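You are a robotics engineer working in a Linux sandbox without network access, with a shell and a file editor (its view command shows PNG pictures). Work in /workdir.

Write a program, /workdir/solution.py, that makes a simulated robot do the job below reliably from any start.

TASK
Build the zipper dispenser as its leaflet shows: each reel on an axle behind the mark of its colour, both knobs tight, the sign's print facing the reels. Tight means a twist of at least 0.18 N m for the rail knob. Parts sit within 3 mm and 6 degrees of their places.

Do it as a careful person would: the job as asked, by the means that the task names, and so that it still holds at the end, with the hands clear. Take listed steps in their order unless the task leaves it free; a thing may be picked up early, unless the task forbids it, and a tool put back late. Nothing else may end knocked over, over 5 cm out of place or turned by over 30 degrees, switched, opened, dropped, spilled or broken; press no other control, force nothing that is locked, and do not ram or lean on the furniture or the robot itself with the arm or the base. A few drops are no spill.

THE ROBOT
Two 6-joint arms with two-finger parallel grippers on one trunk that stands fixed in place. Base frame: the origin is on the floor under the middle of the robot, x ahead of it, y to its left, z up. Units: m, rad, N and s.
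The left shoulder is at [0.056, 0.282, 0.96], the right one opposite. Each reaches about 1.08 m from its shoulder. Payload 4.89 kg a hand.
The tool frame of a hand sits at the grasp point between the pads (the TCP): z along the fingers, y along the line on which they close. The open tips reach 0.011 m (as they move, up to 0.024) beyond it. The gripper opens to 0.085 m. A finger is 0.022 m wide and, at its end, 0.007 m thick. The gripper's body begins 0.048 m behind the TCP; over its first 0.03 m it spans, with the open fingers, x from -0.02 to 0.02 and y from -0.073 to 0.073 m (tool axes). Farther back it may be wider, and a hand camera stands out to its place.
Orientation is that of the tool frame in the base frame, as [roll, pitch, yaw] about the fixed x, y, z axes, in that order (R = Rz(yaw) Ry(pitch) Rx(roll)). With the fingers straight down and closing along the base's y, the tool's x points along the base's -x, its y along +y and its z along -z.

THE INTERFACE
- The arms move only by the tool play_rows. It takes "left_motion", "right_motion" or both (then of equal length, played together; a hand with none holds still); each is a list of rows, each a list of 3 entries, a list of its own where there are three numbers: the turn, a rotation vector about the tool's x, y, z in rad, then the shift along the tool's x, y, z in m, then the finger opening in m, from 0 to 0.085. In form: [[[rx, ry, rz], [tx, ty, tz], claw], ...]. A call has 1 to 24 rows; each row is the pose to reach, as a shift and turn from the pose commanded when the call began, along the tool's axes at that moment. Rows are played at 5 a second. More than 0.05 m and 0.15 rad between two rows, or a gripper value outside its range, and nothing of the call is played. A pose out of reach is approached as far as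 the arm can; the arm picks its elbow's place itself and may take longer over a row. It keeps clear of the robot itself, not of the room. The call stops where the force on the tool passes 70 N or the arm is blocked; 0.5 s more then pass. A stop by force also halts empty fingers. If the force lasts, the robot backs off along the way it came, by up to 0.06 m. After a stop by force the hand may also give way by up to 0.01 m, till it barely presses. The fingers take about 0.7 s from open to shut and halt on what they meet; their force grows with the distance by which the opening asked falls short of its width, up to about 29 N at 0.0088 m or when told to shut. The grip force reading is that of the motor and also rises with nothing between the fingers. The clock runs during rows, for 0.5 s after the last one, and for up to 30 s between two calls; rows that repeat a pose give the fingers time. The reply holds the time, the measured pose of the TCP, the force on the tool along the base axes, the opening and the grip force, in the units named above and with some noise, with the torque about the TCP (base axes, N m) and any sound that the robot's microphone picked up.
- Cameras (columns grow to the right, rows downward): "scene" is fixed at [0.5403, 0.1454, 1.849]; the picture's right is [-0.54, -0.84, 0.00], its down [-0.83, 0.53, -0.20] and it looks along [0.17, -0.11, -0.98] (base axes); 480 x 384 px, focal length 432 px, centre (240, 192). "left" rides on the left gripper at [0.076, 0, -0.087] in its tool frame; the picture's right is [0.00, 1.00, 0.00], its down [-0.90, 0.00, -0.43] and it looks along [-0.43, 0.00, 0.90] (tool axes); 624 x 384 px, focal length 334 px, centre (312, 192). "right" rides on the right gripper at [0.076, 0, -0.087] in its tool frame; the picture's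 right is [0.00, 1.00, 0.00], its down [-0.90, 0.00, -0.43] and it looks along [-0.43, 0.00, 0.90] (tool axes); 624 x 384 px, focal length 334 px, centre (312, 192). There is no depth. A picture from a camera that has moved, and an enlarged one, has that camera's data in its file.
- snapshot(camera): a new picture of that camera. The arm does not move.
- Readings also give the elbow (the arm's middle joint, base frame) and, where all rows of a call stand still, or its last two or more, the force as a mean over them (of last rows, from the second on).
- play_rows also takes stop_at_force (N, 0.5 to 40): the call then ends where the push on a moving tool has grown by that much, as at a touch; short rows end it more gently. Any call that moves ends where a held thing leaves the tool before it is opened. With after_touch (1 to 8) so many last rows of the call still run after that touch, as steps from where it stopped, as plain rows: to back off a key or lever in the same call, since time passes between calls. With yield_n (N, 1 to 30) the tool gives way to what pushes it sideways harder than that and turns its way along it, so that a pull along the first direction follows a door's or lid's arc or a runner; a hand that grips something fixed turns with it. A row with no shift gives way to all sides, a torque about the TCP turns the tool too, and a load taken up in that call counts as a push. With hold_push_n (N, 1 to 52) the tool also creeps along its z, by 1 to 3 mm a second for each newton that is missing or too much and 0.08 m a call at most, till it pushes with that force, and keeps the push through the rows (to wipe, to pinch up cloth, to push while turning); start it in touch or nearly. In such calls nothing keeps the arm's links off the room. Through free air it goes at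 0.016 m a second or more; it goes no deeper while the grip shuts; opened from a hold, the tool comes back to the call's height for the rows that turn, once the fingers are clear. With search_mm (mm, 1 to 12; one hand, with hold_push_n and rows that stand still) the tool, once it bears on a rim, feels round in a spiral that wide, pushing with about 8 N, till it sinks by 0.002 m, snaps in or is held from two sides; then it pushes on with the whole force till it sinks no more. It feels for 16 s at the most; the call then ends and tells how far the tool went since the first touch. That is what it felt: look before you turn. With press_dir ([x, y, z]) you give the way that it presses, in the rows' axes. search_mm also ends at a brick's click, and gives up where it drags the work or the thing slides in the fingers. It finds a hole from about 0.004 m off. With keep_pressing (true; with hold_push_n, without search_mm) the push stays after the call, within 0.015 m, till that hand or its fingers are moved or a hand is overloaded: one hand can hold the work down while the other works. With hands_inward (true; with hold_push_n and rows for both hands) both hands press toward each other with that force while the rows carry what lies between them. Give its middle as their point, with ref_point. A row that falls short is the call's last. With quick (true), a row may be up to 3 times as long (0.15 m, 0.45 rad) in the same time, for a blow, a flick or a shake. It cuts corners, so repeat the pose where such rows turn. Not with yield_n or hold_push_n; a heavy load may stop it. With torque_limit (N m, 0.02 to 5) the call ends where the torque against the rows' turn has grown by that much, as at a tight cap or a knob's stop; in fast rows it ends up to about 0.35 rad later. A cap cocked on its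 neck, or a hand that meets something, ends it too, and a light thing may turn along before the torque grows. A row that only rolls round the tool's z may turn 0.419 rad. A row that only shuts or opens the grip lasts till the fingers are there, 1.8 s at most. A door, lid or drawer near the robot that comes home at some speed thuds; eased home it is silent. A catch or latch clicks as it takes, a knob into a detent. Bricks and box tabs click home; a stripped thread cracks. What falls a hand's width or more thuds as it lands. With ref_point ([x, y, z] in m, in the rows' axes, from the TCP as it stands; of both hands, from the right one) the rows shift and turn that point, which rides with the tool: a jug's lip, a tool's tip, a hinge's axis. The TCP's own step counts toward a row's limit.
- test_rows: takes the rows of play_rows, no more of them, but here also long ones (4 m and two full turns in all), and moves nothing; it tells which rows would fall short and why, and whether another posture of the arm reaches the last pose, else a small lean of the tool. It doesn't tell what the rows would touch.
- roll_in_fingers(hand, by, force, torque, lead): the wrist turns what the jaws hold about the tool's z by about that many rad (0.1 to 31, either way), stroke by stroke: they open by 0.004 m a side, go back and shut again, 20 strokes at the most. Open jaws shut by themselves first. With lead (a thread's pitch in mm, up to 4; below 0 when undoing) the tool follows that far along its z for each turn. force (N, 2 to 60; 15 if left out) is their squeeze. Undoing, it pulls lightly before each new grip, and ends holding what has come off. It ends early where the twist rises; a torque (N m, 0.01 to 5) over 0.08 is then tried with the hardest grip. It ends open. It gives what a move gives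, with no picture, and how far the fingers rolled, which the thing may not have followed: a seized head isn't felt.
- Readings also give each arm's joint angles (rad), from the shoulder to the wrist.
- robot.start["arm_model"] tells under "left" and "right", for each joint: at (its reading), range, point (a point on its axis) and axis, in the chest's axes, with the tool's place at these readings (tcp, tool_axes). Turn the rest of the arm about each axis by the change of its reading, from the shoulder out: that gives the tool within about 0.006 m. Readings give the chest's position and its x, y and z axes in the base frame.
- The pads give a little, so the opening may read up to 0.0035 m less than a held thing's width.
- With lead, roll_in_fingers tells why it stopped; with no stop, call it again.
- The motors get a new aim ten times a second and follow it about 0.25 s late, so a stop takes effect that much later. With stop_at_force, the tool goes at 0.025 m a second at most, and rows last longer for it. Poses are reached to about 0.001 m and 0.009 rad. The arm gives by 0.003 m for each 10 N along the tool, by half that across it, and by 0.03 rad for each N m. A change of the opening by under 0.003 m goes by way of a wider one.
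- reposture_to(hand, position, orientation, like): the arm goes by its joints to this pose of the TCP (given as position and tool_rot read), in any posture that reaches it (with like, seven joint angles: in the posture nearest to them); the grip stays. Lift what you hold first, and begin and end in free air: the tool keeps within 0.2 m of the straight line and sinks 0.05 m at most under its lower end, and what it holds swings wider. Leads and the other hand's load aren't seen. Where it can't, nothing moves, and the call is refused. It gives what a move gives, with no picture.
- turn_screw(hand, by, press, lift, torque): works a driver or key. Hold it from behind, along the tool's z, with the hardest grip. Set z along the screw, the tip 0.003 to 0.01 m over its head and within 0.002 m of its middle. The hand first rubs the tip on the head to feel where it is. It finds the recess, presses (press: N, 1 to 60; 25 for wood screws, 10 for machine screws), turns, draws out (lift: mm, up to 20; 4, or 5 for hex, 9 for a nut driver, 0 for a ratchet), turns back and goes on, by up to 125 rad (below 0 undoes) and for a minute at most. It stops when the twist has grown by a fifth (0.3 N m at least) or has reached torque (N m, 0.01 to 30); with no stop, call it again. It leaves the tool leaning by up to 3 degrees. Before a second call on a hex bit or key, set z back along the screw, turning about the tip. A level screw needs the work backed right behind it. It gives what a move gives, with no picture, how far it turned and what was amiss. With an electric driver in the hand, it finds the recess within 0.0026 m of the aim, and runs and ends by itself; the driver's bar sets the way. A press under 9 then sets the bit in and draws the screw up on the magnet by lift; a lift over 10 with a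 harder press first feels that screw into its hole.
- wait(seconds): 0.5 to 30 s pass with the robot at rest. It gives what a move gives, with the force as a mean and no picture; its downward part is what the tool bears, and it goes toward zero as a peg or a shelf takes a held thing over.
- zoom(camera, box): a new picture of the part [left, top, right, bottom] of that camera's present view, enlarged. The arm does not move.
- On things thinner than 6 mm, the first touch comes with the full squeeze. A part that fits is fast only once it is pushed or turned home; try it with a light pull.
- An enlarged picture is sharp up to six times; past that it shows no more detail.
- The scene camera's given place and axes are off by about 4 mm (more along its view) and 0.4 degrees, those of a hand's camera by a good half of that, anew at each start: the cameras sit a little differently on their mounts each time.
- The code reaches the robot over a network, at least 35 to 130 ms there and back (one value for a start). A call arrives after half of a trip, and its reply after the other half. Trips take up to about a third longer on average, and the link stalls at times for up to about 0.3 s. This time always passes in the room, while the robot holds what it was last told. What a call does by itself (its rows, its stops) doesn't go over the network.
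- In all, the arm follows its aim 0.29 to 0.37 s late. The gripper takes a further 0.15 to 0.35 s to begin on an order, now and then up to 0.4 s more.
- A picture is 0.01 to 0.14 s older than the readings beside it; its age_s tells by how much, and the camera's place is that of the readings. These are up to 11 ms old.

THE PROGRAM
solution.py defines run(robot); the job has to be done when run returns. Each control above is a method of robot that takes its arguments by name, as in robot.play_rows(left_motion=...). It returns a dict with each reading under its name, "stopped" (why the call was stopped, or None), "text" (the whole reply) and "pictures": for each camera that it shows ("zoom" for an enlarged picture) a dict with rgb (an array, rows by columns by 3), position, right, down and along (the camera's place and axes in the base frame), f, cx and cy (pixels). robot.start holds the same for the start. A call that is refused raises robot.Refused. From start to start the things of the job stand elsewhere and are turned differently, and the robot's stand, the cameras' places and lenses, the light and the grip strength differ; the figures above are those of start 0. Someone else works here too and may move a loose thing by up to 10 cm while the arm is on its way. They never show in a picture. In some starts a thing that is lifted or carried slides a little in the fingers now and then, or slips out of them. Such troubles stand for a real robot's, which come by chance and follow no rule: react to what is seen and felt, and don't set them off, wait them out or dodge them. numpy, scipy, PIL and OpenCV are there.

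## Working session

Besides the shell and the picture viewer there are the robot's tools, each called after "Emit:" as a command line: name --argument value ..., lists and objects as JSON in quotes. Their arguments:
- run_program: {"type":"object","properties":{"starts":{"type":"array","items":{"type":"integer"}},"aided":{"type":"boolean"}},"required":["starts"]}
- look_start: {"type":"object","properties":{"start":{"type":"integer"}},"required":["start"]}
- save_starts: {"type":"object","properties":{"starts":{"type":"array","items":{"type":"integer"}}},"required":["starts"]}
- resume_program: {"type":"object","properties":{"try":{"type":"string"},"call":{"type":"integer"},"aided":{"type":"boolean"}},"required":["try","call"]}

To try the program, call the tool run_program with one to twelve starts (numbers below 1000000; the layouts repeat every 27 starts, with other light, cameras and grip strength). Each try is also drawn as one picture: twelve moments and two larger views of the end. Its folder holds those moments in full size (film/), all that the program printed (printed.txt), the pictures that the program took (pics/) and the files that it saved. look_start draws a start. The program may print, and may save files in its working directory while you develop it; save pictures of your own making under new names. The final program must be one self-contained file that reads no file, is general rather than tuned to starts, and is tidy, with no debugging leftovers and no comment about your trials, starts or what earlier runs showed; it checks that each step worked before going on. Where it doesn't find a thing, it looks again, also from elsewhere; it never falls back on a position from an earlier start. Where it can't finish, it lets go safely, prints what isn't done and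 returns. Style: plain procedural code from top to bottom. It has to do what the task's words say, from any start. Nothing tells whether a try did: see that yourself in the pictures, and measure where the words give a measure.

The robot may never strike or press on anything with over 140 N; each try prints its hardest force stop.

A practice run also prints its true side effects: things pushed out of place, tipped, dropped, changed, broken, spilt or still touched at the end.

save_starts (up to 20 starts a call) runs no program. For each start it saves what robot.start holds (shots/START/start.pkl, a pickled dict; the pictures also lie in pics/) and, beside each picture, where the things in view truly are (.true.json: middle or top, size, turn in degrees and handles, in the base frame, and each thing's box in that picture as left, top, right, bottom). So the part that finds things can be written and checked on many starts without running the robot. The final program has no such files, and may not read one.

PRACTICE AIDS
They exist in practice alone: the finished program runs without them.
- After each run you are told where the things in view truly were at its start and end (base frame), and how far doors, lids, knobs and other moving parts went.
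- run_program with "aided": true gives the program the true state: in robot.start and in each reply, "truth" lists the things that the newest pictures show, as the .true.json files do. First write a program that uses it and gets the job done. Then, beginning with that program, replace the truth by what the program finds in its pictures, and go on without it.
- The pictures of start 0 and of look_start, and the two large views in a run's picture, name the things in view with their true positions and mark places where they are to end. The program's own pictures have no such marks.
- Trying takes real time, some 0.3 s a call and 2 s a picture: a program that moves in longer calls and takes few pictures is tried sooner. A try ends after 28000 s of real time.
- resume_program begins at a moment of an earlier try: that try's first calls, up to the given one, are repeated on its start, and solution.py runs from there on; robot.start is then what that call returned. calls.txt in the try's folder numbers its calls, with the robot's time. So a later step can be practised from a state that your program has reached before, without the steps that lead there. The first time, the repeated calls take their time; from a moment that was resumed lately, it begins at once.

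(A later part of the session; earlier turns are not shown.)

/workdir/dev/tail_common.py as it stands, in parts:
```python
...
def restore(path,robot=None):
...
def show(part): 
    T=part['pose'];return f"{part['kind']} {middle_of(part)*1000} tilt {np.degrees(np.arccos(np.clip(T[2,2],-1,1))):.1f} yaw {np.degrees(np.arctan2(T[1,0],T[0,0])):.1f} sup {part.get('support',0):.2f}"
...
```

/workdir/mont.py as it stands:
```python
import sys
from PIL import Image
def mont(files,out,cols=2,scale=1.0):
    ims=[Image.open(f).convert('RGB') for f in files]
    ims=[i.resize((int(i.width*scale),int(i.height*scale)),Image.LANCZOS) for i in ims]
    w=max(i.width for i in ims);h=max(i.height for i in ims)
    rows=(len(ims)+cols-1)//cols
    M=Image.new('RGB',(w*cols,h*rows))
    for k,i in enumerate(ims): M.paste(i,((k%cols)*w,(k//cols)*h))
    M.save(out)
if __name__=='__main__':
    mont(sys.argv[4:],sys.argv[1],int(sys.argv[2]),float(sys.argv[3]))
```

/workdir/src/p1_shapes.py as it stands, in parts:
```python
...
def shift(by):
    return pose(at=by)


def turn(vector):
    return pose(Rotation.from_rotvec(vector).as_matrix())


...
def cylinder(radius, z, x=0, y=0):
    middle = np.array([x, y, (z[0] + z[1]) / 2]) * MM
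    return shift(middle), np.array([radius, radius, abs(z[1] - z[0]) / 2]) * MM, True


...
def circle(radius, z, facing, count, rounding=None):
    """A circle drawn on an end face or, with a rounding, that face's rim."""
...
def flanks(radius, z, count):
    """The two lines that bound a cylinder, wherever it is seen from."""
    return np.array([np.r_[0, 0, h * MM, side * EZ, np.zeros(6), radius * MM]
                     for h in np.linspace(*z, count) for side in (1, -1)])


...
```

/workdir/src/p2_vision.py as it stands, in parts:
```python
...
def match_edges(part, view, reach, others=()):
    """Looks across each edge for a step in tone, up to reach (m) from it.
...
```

Emit:
resume_program --try "016_start2" --call 409 --aided true

```text
start 2: the program ran to its end; ended at 875 s after 5 calls; force stops 0; side effects: none; picture: runs/017_start2/film.png
truly, at the start (base frame, m): slotted upright middle [0.66, -0.325, 0.79], turned 72.0 degrees; slotted upright middle [0.762, -0.315, 0.79], turned 177.0 degrees; slotted upright middle [0.965, -0.043, 0.752], turned -24.0 degrees; slotted upright middle [0.956, -0.197, 0.781], turned 14.0 degrees; slotted upright middle [0.606, -0.147, 0.781], turned 158.0 degrees; reel axle middle [0.653, 0.408, 0.767], turned 180.0 degrees; black zipper tape reel middle [0.744, 0.298, 0.791], turned 180.0 degrees; reel axle middle [0.653, 0.318, 0.767], turned 180.0 degrees; pink zipper tape reel middle [0.863, 0.418, 0.791], turned 180.0 degrees; reel axle middle [0.647, -0.142, 0.767], turned 180.0 degrees; teal zipper tape reel middle [0.745, 0.418, 0.791], turned 180.0 degrees; reel axle middle [0.647, -0.232, 0.767], turned 180.0 degrees; yellow zipper tape reel middle [0.862, 0.298, 0.791],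 turned 180.0 degrees; guide rail middle [0.635, 0.072, 0.756], turned 88.0 degrees; header sign middle [0.894, -0.197, 0.828], turned -90.0 degrees; rail knob middle [0.654, 0.253, 0.759], turned -90.0 degrees
truly, at the end (base frame, m): slotted upright middle [0.813, 0.073, 0.796], turned 90.0 degrees; slotted upright middle [0.812, 0.129, 0.796], turned 91.0 degrees; slotted upright middle [0.814, -0.039, 0.796], turned 90.0 degrees; slotted upright middle [0.813, 0.018, 0.796], turned 91.0 degrees; slotted upright middle [0.812, 0.185, 0.796], turned 91.0 degrees; reel axle middle [0.653, 0.408, 0.767], turned 180.0 degrees; black zipper tape reel middle [0.745, 0.298, 0.791], turned 180.0 degrees; reel axle middle [0.653, 0.318, 0.767], turned 180.0 degrees; pink zipper tape reel middle [0.863, 0.418, 0.791], turned 180.0 degrees; teal zipper tape reel middle [0.745, 0.418, 0.791], turned 180.0 degrees; reel axle middle [0.647, -0.232, 0.767], turned 180.0 degrees; yellow zipper tape reel middle [0.863, 0.298, 0.791], turned 180.0 degrees; guide rail middle [0.737, 0.072, 0.778], turned 90.0 degrees; header sign middle [0.897, -0.198, 0.828], turned -90.0 degrees; rail knob middle [0.736, 0.2, 0.8], turned 172.0 degrees; rail knob middle [0.704, -0.258, 0.759], turned 150.0 degrees
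1.995, 0.146, -0.325]
right_ft_force: [0.4, -0.3, -0.2]
right_mean force: [-0.04, 0.01, -0.01]
right_moment: [-0.01, -0.01, 0.02]
right_grip_width: 0.0635
right_finger_force: 0.0
right_joint angles: [0.246, 0.927, 0.0, 1.635, 3.388, 0.644, -2.046]
right_elbow: [0.3854, -0.3325, 1.2154]
left joints all
['stopped', 'text', 't', 'the left tool went since the first touch', 'chest position', 'chest axes', 'stopped in row 3 (left hand)', 'truth', 'pictures']
stopped in row 3 (left hand): it sank and bears again, or is held from two sides; the commanded pose is now the measured one
t: 840.4
left_position: [0.7339, 0.1995, 0.8217]
left_tool_rot: [3.138, 0.012, -3.136]
left_ft_force: [-4.0, 0.0, 0.8]
left_mean force: [-0.92, -0.05, 7.44]
left_moment: [0.01, 0.03, 0.01]
left_grip_width: 0.0259
left_finger_force: 24.4
left_joint angles: [0.127, 0.695, 0.0, 1.484, 2.19, 1.576, 0.133]
left_elbow: [0.3256, 0.3792, 1.2885]
right_position: [0.6874, 0.0755, 0.862]
right_tool_rot: [-1.995, 0.146, -0.325]
right_ft_force: [-0.2, 1.2, -0.6]
right_mean force: [0.08, -0.01, -0.09]
right_moment: [0.0, 0.0, -0.02]
right_grip_width: 0.0635
right_finger_force: 0.1
right_joint angles: [0.246, 0.927, 0.0, 1.635, 3.388, 0.644, -2.046]
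right_elbow: [0.3854, -0.3325, 1.2154]
left joints allow 
['stopped', 'text', 't', 'the left tool went since the first touch', 'chest position', 'chest axes', 'stopped in row 3 (left hand)', 'truth', 'pictures']
[0.7358, 0.2005, 0.824] [0.4, 0.4, -0.7]
stopped in row 7 (left hand): the force on the tool changed by as much as was asked; the commanded pose now lies on the row's line, as far along as the tool got [0.7356, 0.2003, 0.8217] [0.2, 0.2, 0.9]
None
t: 875.3
left_position: [0.7353, 0.2004, 0.8207]
left_tool_rot: [3.119, -0.007, 1.435]
left_ft_force: [0.7, 0.6, 0.8]
left_mean force: [0.22, -0.11, 0.09]
left_moment: [-0.01, -0.01, 0.0]
left_grip_width: 0.0394
left_finger_force: 0.0
left_joint angles: [0.127, 0.695, 0.0, 1.491, 2.208, 1.578, -1.581]
left_elbow: [0.3264, 0.3766, 1.2859]
right_position: [0.6876, 0.0756, 0.8619]
right_tool_rot: [-1.995, 0.146, -0.325]
right_ft_force: [0.0, 0.0, 0.2]
right_mean force: [0.05, 0.13, 0.09]
right_moment: [-0.01, 0.04, 0.0]
right_grip_width: 0.0635
right_finger_force: 0.1
right_joint angles: [0.246, 0.927, 0.0, 1.635, 3.388, 0.644, -2.046]
right_elbow: [0.3854, -0.3325, 1.2154]
chest position: [0.0001, 0.0, 0.9601]
chest axes: [[1.0, 0.0, 0.0], [0.0, 1.0, 0.0], [0.0, 0.0, 1.0]]
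fingers rolled: 7.994
strokes: 4
```

```bash
cd /workdir && head -c 1500 runs/017_start2/printed.txt; cat runs/017_start2/calls.txt | tail -6
```

```text
[0.7357, 0.2004, 0.826] [0.4, 0.2, 1.0]
stopped in row 3 (left hand): it sank and bears again, or is held from two sides; the commanded pose is now the measured one
t: 833.3
left_position: [0.7361, 0.2004, 0.822]
left_tool_rot: [3.141, 0.0, -3.138]
left_ft_force: [-0.4, -0.3, 1.9]
left_mean force: [-0.66, 0.19, 7.29]
left_moment: [0.02, 0.02, -0.02]
left_grip_width: 0.0259
left_finger_force: 23.3
left_joint angles: [0.124, 0.702, 0.0, 1.466, 2.168, 1.571, 0.127]
left_elbow: [0.3304, 0.3781, 1.2867]
right_position: [0.6875, 0.0757, 0.8619]
right_tool_rot: [-1.995, 0.146, -0.325]
right_ft_force: [0.4, -0.3, -0.2]
right_mean force: [-0.04, 0.01, -0.01]
right_moment: [-0.01, -0.01, 0.02]
right_grip_width: 0.0635
right_finger_force: 0.0
right_joint angles: [0.246, 0.927, 0.0, 1.635, 3.388, 0.644, -2.046]
right_elbow: [0.3854, -0.3325, 1.2154]
left joints all
['stopped', 'text', 't', 'the left tool went since the first touch', 'chest position', 'chest axes', 'stopped in row 3 (left hand)', 'truth', 'pictures']
stopped in row 3 (left hand): it sank and bears again, or is held from two sides; the commanded pose is now the measured one
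t: 840.4
left_position: [0.7339, 0.1995, 0.8217]
left_tool_rot: [3.138, 0.012, -3.136]
left_ft_force: [-4.0, 0.0, 0.8]
left_mean force: [-0.92, -0.05, 7.44]
left_moment: [0.01, 0.03, 0.01]
left_grip_width: 0.0259
left_finger_force: 24.4
left_joint angles: [0.127, 0.695, 0.0, 1.484, 2.19, 1.576, 0.133]
left_elbow: [0.3256, 0.3792, 1.2885]
right_position:409 826.0 s play_rows
410 833.3 s play_rows
411 840.4 s play_rows
412 842.0 s play_rows
413 843.9 s play_rows
414 875.3 s roll_in_fingers
```

```bash
cd /workdir && cat > /tmp/t.py <<'E'
exec(open('/workdir/dev/vt.py').read())
restore(glob.glob('/workdir/runs/016_start2/ck_603*')[0])
k=STATE['held']['left'];views=k['views'];home=k['home']
print(show(dict(k,pose=home)))
flip=home@shift((0,0,0.02))@turn(np.pi*EX)
flip[2,3]=0.769
def trial(edges,T,views,slack=(0.003,0.003,0.003,1e-4,1e-4,1e-4)):
    MODELS['knob']['edges']=edges
    p=fit(dict(kind='knob',pose=T),[dict(v,slack=3e-4) for v in views],2*MM,(),slack)
    m=np.concatenate([match_edges(fit(p,[dict(v,slack=1e-5)],1*MM,(),(5e-4,)*3+(1e-4,)*3),v,1.2*MM)[1] for v in views])
    return p,np.median(np.abs(m))*1000,len(m)
MODELS['knob']['solids']=[cylinder(12,(0,17)),cylinder(9,(0,20))]
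for R in (11,11.25,11.5,11.75,12):
    p,e,n=trial(np.vstack([circle(R,0,-1,48,0.1)]),flip,views);print('R',R,p['pose'][:3,3]*1000,p['support'],e,n)
for r in (2.8,3,3.2,3.4):
    p,e,n=trial(np.vstack([circle(11.7,0,-1,48,0.1),circle(r,0,-1,48)]),flip,views);print('r',r,p['pose'][:3,3]*1000,p['support'],e,n)
restore(glob.glob('/workdir/runs/016_start2/ck_417*')[0])
k2=[p for p in STATE['parts'] if p['kind']=='knob' and 'home' in p][0]
for Rb in (11.7,12,12.5):
 for Rt,rt in ((12.7,3.5),(12.7,2),(12.7,1),(13,2),(13,3.5),(12.3,2)):
    e_=np.vstack([circle(Rt,20,1,48,rt),circle(Rb,0,-1,48,0.1),flanks(12.7,(4,16),8)])
    p,e,n=trial(e_,k2['home'],k2['views']);p1,e1,n1=trial(e_,flip,views)
    print(Rb,Rt,rt,p['pose'][:3,3]*1000,'%.2f %.2f'%(p['support'],e),n,p1['pose'][:3,3]*1000,'%.2f %.2f'%(p1['support'],e1))
E
python3 /tmp/t.py
```

```text
knob [701.5 202.3 761. ] tilt 0.0 yaw 0.0 sup 0.74
R 11 [701.2 203.6 768.8] 0.2828088208944588 0.8687278778074798 96
R 11.25 [701.9 202.5 770.1] 0.36773996778149015 0.6163771007263379 96
R 11.5 [701.7 202.1 770.1] 0.4337353448089784 0.4098024071152496 96
R 11.75 [701.2 201.8 770.1] 0.6686489307516355 0.256195023721736 96
R 12 [701.2 202.  769.8] 0.8268391464687062 0.024859132754471405 96
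r 2.8 [701.6 201.9 770.1] 0.5336276432771992 0.2804560359435393 192
r 3 [701.4 201.9 770.2] 0.6029733840766377 0.24185638596021017 192
r 3.2 [701.2 201.9 770.1] 0.8475954567958406 0.16286477325105056 192
r 3.4 [701.1 202.  769.9] 0.8618238648611694 0.14837672974143548 192
11.7 12.7 3.5 [654.1 251.1 748.5] 0.76 0.15 127 [701.1 201.9 770.2] 0.61 0.22
11.7 12.7 2 [654.1 251.  747.5] 0.65 0.19 128 [701.3 201.9 770.3] 0.56 0.28
11.7 12.7 1 [654.1 250.9 746.9] 0.64 0.22 170 [701.3 201.9 770.2] 0.54 0.29
11.7 13 2 [654.1 250.9 747.1] 0.62 0.19 128 [701.2 201.9 770.3] 0.55 0.25
11.7 13 3.5 [654.1 251.  748.1] 0.71 0.18 127 [701.2 201.9 770.2] 0.57 0.23
11.7 12.3 2 [654.  251.1 748. ] 0.68 0.19 127 [701.2 201.9 770.3] 0.57 0.28
12 12.7 3.5 [654.1 251.1 748.5] 0.76 0.20 127 [701.2 202.  769.8] 0.80 0.06
12 12.7 2 [654.1 251.  747.5] 0.65 0.18 128 [701.2 202.  769.8] 0.77 0.05
12 12.7 1 [654.1 251.  746.8] 0.62 0.23 170 [701.2 202.  769.8] 0.75 0.06
12 13 2 [654.1 251.  747.2] 0.62 0.18 128 [701.2 202.  769.8] 0.75 0.06
12 13 3.5 [654.2 251.  748. ] 0.67 0.17 127 [701.2 202.  769.8] 0.78 0.06
12 12.3 2 [654.1 251.1 748. ] 0.68 0.20 127 [701.2 202.  769.8] 0.79 0.05
12.5 12.7 3.5 [654.1 251.1 748.4] 0.65 0.20 127 [700.8 202.2 769.8] 0.63 0.23
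12.5 12.7 2 [654.  251.3 747.6] 0.67 0.20 128 [700.8 202.2 769.8] 0.58 0.26
12.5 12.7 1 [653.9 252.4 748.3] 0.49 0.33 170 [701.1 202.1 769.3] 0.56 0.23
12.5 13 2 [653.9 252.2 748.4] 0.53 0.26 128 [701.3 201.9 770.5] 0.55 0.27
12.5 13 3.5 [654.1 251.1 748.1] 0.65 0.23 127 [700.7 202.2 769.8] 0.61 0.19
12.5 12.3 2 [654.1 251.2 748. ] 0.65 0.23 127 [700.7 202.2 769.8] 0.61 0.23
```

```bash
cd /workdir/runs && grep -v "^\S* t=\S* real=\S*      " 016_start0/log.txt | grep -v checkpoint | cut -c1-200 | sed 's/ t=[0-9]* real=[0-9]*//' | awk '/fit_sign/{f=1} f' | grep -v "is_seated [urk]" | grep -v "play_rows stopped" | head -40; cd 016_start0; ls *line_up_sign*; python3 ../../mont.py /tmp/a.png 1 0.8 $(ls *line_up_sign* | sed -n '1p;2p;5p;7p')
```

```text
[718] ===== fit_sign ((67, 0, 0),)
[723] inspect True sign [ 894.5 -197.8  820.9] tilt 5.7 yaw 0.0 sup 0.73 cpu 1.9
[723]   plan_move cost 1.38 cpu 0
[723] plan right cost 1.38 w 5  z pick [ -8.6  50.1 -86.1] z place [ -0.1  50.  -86.6] tcp in part [ -0.  -27.5 148. ] to [869.5  72.2 757. ] skew 0
[727]  refit take_hold sign sup 0.79 moved [-0.3  0.  -0.1] [-0.   0.1 -0.3]
[730]  picked, width 5.4 force [ 1.9 -0.2 -0.5]
[732]  refit check_grip sign sup 0.83 moved [-1.7  0.3 -1.2] [0.6 2.2 0.2]
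[734]  refit check_grip sign sup 0.82 moved [ 1.1  0.2 -2.2] [ 0.1 -0.3  0.1]
[742]  refit line_up sign sup 0.81 moved [-1.3 -0.7 -1.4] [ 0.5 -0.9  0.6] r 0.50 [-1.9 -1.9  0.9] l 0.67 [ 0.5 -0.   0.3] l 0.00 [0. 0. 0.]
[745]   push left 13.1 [0.6 0.  1.4] [-100.  -60.   10.]
[753]  refit line_up sign sup 0.81 moved [-1.7 -0.3  1.4] [ 0.1 -0.2  0.2] r 0.53 [-2.2 -1.9  0.9] l 0.74 [ 0.6 -2.9  0. ] l 0.00 [0. 0. 0.]
[756]   push left 12.9 [0.5 0.7 0. ] [ 20. -50.  10.]
[764]  refit line_up sign sup 0.74 moved [ 0.1 -0.7 -4.1] [ 0.  -1.2  0.3] r 0.67 [1.9 0.5 0.3] l 0.74 [ 0.5 -0.2  0.1] l 0.00 [0. 0. 0.]
[767]   push left 15.9 [ 0.4 -0.3  2.1] [110. -20. -20.]
[775]  refit line_up sign sup 0.71 moved [-1.9  0.2 -2. ] [ 0.1 -1.5  0.1] r 0.60 [2.3 0.2 1.6] l 0.65 [1.2 0.6 1.3] l 0.00 [0. 0. 0.]
[778]   push left 19.0 [-0.8  0.6  0.2] [30. 30. 40.]
[779] TROUBLE the sign doesn't go in
[779] ===== clear_hands ()
[781]  refit check_grip sign sup 0.76 moved [-2.3  0.   2. ] [-0.1 -0.4 -0.1]
[784]   push left 26.2 [-0.5  0.6  0.7] [30.  0. 20.]
[925]  refit follow_base base sup 0.91 moved [-1.   0.6 -0.2] [ 0.   0.  -0.3]
[932] survey 64 cpu 57
[932] ===== fit_sign ((67, 0, 0),)
[936] inspect True sign [ 895.6 -200.3  827. ] tilt 6.1 yaw 0.0 sup 0.81 cpu 0.6
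[936]   plan_move cost 1.42 cpu 0
[936] plan right cost 1.42 w 5  z pick [ -9.3  50.4 -85.9] z place [  0.2  50.  -86.6] tcp in part [ -0.  -27.5 148. ] to [868.5  72.4 756.8] skew 0
[940]  refit take_hold sign sup 0.71 moved [-1.1  0.2  0.1] [-0.1  0.2 -0.2]
[943]  picked, width 5.1000000000000005 force [ 1.9 -0.4 -1. ]
[945]  refit check_grip sign sup 0.80 moved [-1.5  0.3  1. ] [ 0.7 -0.3 -0.2]
[947]  refit check_grip sign sup 0.82 moved [ 0.2  0.2 -0.5] [0.1 0.3 0.1]
[955]  refit line_up sign sup 0.83 moved [ 0.1 -0.6 -0.6] [ 0.2 -0.2  1. ] r 0.52 [-2.3 -0.5  0.9] l 0.65 [-0.  -0.   0.3] l 0.55 [-0. -0. -0.]
[958]   push left 14.9 [-0.3 -0.3  0.9] [ 50.   0. -20.]
[966]  refit line_up sign sup 0.76 moved [ 1.3  1.1 -3. ] [-0.4 -0.3 -0.6] r 0.62 [ 1.9 -2.9 -0.3] l 0.66 [-0.   0.1  0.2] l 0.55 [-0.1  0.  -0.1]
[969]   push left 15.9 [1.2 0.2 1.2] [140.  10.  20.]
[974]  refit line_up sign sup 0.79 moved [-1.8 -0.1  5.2] [ 0.2  0.7 -0.3] r 0.60 [2.1 0.2 1.6] l 0.69 [-1.2 -1.9  0.5]
[977]   push left -1.2 [ 0.2 -0.5  0.6] [ 10. -10. -10.]
[981]  refit is_seated sign sup 0.71 moved [ 0.9  3.8 -0.3] [ 0.  -1.9  0.3] l 0.41 [0. 0. 0.] r 0.67 [ 1.  -0.5  2. ]
[988]  refit is_seated sign sup 0.55 moved [-0.6 -0.1 -0.7] [0.2 0.  0.2] l 0.75 [-0.2  0.5 -0.8] l 0.72 [-0.1  0.5  0.9] l 0.00 [0. 0. 0.]
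[988] ===== clear_hands ()
[1014]  refit follow_base base sup 0.93 moved [ 0. -0. -0.] [-0. -0.  0.]
o0742_line_up_sign.jpg
o0753_line_up_sign.jpg
o0764_line_up_sign.jpg
o0775_line_up_sign.jpg
o0955_line_up_sign.jpg
o0966_line_up_sign.jpg
o0974_line_up_sign.jpg
```

View /tmp/a.png

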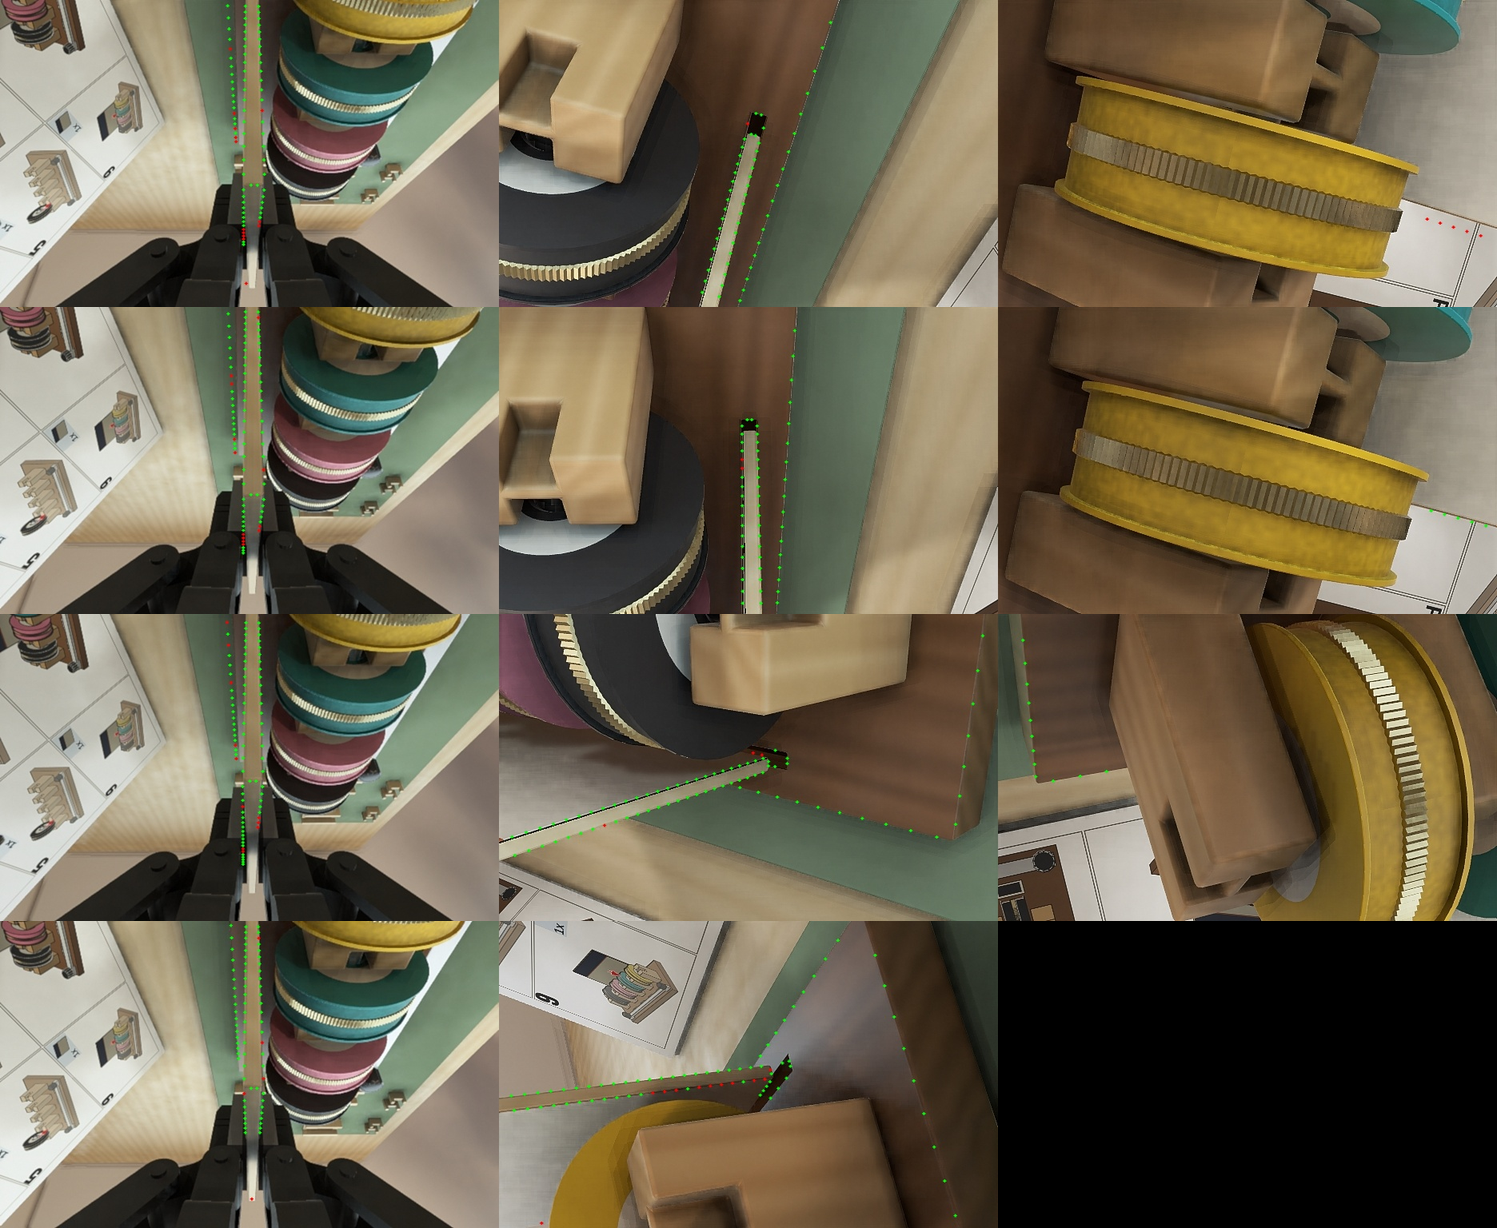

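```bash
cd /workdir/runs/016_start0 && tail -22 log.txt | cut -c1-160 | grep -E "sign|END"; grep -n "sign" log.txt | sed -n '1,3p' | cut -c1-150; ls; ls film | head -20; python3 - <<'E'
import json,glob
f=sorted(glob.glob('pics/*.true.json'))
print(len(f),f[-3:])
E
```

```text
[981 t=2199 real=3099]  refit is_seated sign sup 0.71 moved [ 0.9  3.8 -0.3] [ 0.  -1.9  0.3] l 0.41 [0. 0. 0.] r 0.67 [ 1.  -0.5  2. ]
[988 t=2219 real=3117]  refit is_seated sign sup 0.55 moved [-0.6 -0.1 -0.7] [0.2 0.  0.2] l 0.75 [-0.2  0.5 -0.8] l 0.72 [-0.1  0.5  0.9] l 0.00 [0. 0. 0.]
[1014 t=2276 real=3164]  refit is_seated sign sup 0.64 moved [-1.   0.6 -0.9] [0.  0.4 0.1]
[1014 t=2276 real=3164] END 13
5:[167 t=256 real=403]      sign [ 893.6 -197.6  827.6] tilt 3.4 yaw -0.1 sup 0.86 lik 0.92
244:[718 t=1709 real=2524] ===== fit_sign ((67, 0, 0),)
245:[718 t=1709 real=2524] checkpoint sign
calls.txt
ck_1014_clear_hands.pkl
ck_167_upright.pkl
ck_195_upright.pkl
ck_231_upright.pkl
ck_258_upright.pkl
ck_287_upright.pkl
ck_29_clear_hands.pkl
ck_316_rail.pkl
ck_348_knob.pkl
ck_387_knob.pkl
ck_418_reel.pkl
ck_503_reel.pkl
ck_576_reel.pkl
ck_651_reel.pkl
ck_718_sign.pkl
ck_779_clear_hands.pkl
ck_932_sign.pkl
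ck_988_clear_hands.pkl
film
film.png
log.txt
map167.png
map932.png
o0172_inspect_upright.jpg
o0175_take_hold_upright.jpg
o0180_check_grip_upright.jpg
o0182_check_grip_upright.jpg
o0188_line_up_upright.jpg
o0195_is_seated_upright.jpg
o0200_inspect_upright.jpg
o0204_take_hold_upright.jpg
o0209_check_grip_upright.jpg
o0212_check_grip_upright.jpg
o0217_line_up_upright.jpg
o0224_line_up_upright.jpg
o0231_is_seated_upright.jpg
o0236_inspect_upright.jpg
o0239_take_hold_upright.jpg
o0244_check_grip_upright.jpg
o0246_check_grip_upright.jpg
o0251_line_up_upright.jpg
o0258_is_seated_upright.jpg
o0263_inspect_upright.jpg
o0267_take_hold_upright.jpg
o0272_check_grip_upright.jpg
o0275_check_grip_upright.jpg
o0280_line_up_upright.jpg
o0287_is_seated_upright.jpg
o0292_inspect_upright.jpg
o0296_take_hold_upright.jpg
o0301_check_grip_upright.jpg
o0304_check_grip_upright.jpg
o0309_line_up_upright.jpg
o0316_is_seated_upright.jpg
o0321_inspect_rail.jpg
o0325_take_hold_rail.jpg
o0330_check_grip_rail.jpg
o0332_check_grip_rail.jpg
o0340_line_up_rail.jpg
o0348_is_seated_rail.jpg
o0353_inspect_knob.jpg
o0357_take_hold_knob.jpg
o0362_check_grip_knob.jpg
o0364_check_grip_knob.jpg
o0370_line_up_knob.jpg
o0377_line_up_knob.jpg
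o0387_is_seated_knob.jpg
o0392_inspect_knob.jpg
o0396_take_hold_knob.jpg
o0401_check_grip_knob.jpg
o0403_check_grip_knob.jpg
o0408_line_up_knob.jpg
o0418_is_seated_knob.jpg
o0423_inspect_reel.jpg
o0429_inspect_axle.jpg
o0434_take_hold_axle.jpg
o0439_check_grip_axle.jpg
o0442_check_grip_axle.jpg
o0447_line_up_axle.jpg
o0454_line_up_axle.jpg
o0462_line_up_axle.jpg
o0473_inspect_reel.jpg
o0483_take_hold_reel.jpg
o0488_check_grip_reel.jpg
o0490_check_grip_reel.jpg
o0495_line_up_reel.jpg
o0503_is_seated_reel.jpg
o0508_inspect_reel.jpg
o0514_inspect_axle.jpg
o0519_take_hold_axle.jpg
o0524_check_grip_axle.jpg
o0528_check_grip_axle.jpg
o0534_line_up_axle.jpg
o0546_inspect_reel.jpg
o0555_take_hold_reel.jpg
o0560_check_grip_reel.jpg
o0563_check_grip_reel.jpg
o0568_line_up_reel.jpg
o0576_is_seated_reel.jpg
o0581_inspect_reel.jpg
o0585_inspect_axle.jpg
o0589_take_hold_axle.jpg
o0594_check_grip_axle.jpg
o0596_check_grip_axle.jpg
o0602_line_up_axle.jpg
o0609_line_up_axle.jpg
o0621_inspect_reel.jpg
o0630_take_hold_reel.jpg
o0635_check_grip_reel.jpg
o0638_check_grip_reel.jpg
o0644_line_up_reel.jpg
o0651_is_seated_reel.jpg
o0657_inspect_reel.jpg
o0661_inspect_axle.jpg
o0664_take_hold_axle.jpg
o0669_check_grip_axle.jpg
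o0671_check_grip_axle.jpg
o0676_line_up_axle.jpg
o0687_inspect_reel.jpg
o0696_take_hold_reel.jpg
o0701_check_grip_reel.jpg
o0704_check_grip_reel.jpg
o0710_line_up_reel.jpg
o0718_is_seated_reel.jpg
o0723_inspect_sign.jpg
o0727_take_hold_sign.jpg
o0732_check_grip_sign.jpg
o0734_check_grip_sign.jpg
o0742_line_up_sign.jpg
o0753_line_up_sign.jpg
o0764_line_up_sign.jpg
o0775_line_up_sign.jpg
o0781_check_grip_sign.jpg
o0932_is_seated_knob.jpg
o0936_inspect_sign.jpg
o0940_take_hold_sign.jpg
o0945_check_grip_sign.jpg
o0947_check_grip_sign.jpg
o0955_line_up_sign.jpg
o0966_line_up_sign.jpg
o0974_line_up_sign.jpg
o0981_is_seated_sign.jpg
o0988_is_seated_sign.jpg
o1014_is_seated_upright.jpg
pics
printed.txt
solution.py
v167_16.pkl
v167_17.pkl
v167_18.pkl
v167_19.pkl
v167_20.pkl
v167_21.pkl
v167_22.pkl
v167_23.pkl
v167_24.pkl
v167_25.pkl
v167_26.pkl
v167_27.pkl
v167_28.pkl
v167_29.pkl
v167_30.pkl
v167_31.pkl
v167_32.pkl
v167_33.pkl
v167_34.pkl
v167_35.pkl
v167_36.pkl
v167_37.pkl
v167_38.pkl
v167_39.pkl
v167_40.pkl
v167_41.pkl
v167_42.pkl
v167_43.pkl
v167_44.pkl
v167_45.pkl
v167_46.pkl
v167_47.pkl
v167_48.pkl
v167_49.pkl
v167_50.pkl
v167_51.pkl
v167_52.pkl
v167_53.pkl
v167_54.pkl
v167_55.pkl
v167_56.pkl
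v167_57.pkl
v167_58.pkl
v167_59.pkl
v167_60.pkl
v167_61.pkl
v167_62.pkl
v167_63.pkl
v167_64.pkl
v167_65.pkl
v167_66.pkl
v167_67.pkl
v167_68.pkl
v167_69.pkl
v167_70.pkl
v167_71.pkl
v167_72.pkl
v167_73.pkl
v167_74.pkl
v167_75.pkl
v167_76.pkl
v167_77.pkl
v167_78.pkl
v167_79.pkl
v195_80.pkl
v195_81.pkl
v231_82.pkl
v231_83.pkl
v258_84.pkl
v258_85.pkl
v287_86.pkl
v287_87.pkl
v29_1.pkl
v29_10.pkl
v29_11.pkl
v29_12.pkl
v29_13.pkl
v29_14.pkl
v29_15.pkl
v29_2.pkl
v29_3.pkl
v29_4.pkl
v29_5.pkl
v29_6.pkl
v29_7.pkl
v29_8.pkl
v29_9.pkl
v316_88.pkl
v316_89.pkl
v348_90.pkl
v348_91.pkl
v387_92.pkl
v387_93.pkl
v418_94.pkl
v418_95.pkl
v503_96.pkl
v503_97.pkl
v576_98.pkl
v576_99.pkl
v651_100.pkl
v651_101.pkl
v718_102.pkl
v718_103.pkl
v779_104.pkl
v779_105.pkl
v932_106.pkl
v932_107.pkl
v932_108.pkl
v932_109.pkl
v932_110.pkl
v932_111.pkl
v932_112.pkl
v932_113.pkl
v932_114.pkl
v932_115.pkl
v932_116.pkl
v932_117.pkl
v932_118.pkl
v932_119.pkl
v932_120.pkl
v932_121.pkl
v932_122.pkl
v932_123.pkl
v932_124.pkl
v932_125.pkl
v932_126.pkl
v932_127.pkl
v932_128.pkl
v932_129.pkl
v932_130.pkl
v932_131.pkl
v932_132.pkl
v932_133.pkl
v932_134.pkl
v932_135.pkl
v932_136.pkl
v932_137.pkl
v932_138.pkl
v932_139.pkl
v932_140.pkl
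v932_141.pkl
v932_142.pkl
v932_143.pkl
v932_144.pkl
v932_145.pkl
v932_146.pkl
v932_147.pkl
v932_148.pkl
v932_149.pkl
v932_150.pkl
v932_151.pkl
v932_152.pkl
v932_153.pkl
v932_154.pkl
v932_155.pkl
v932_156.pkl
v932_157.pkl
v932_158.pkl
v932_159.pkl
v932_160.pkl
v932_161.pkl
v932_162.pkl
v932_163.pkl
v932_164.pkl
v932_165.pkl
v932_166.pkl
v932_167.pkl
v932_168.pkl
v932_169.pkl
v988_170.pkl
v988_171.pkl
00_0s.png
01_60s.png
02_115s.png
03_167s.png
04_289s.png
05_457s.png
06_773s.png
07_1060s.png
08_1304s.png
09_1525s.png
10_1881s.png
11_2276s.png
0 []
```

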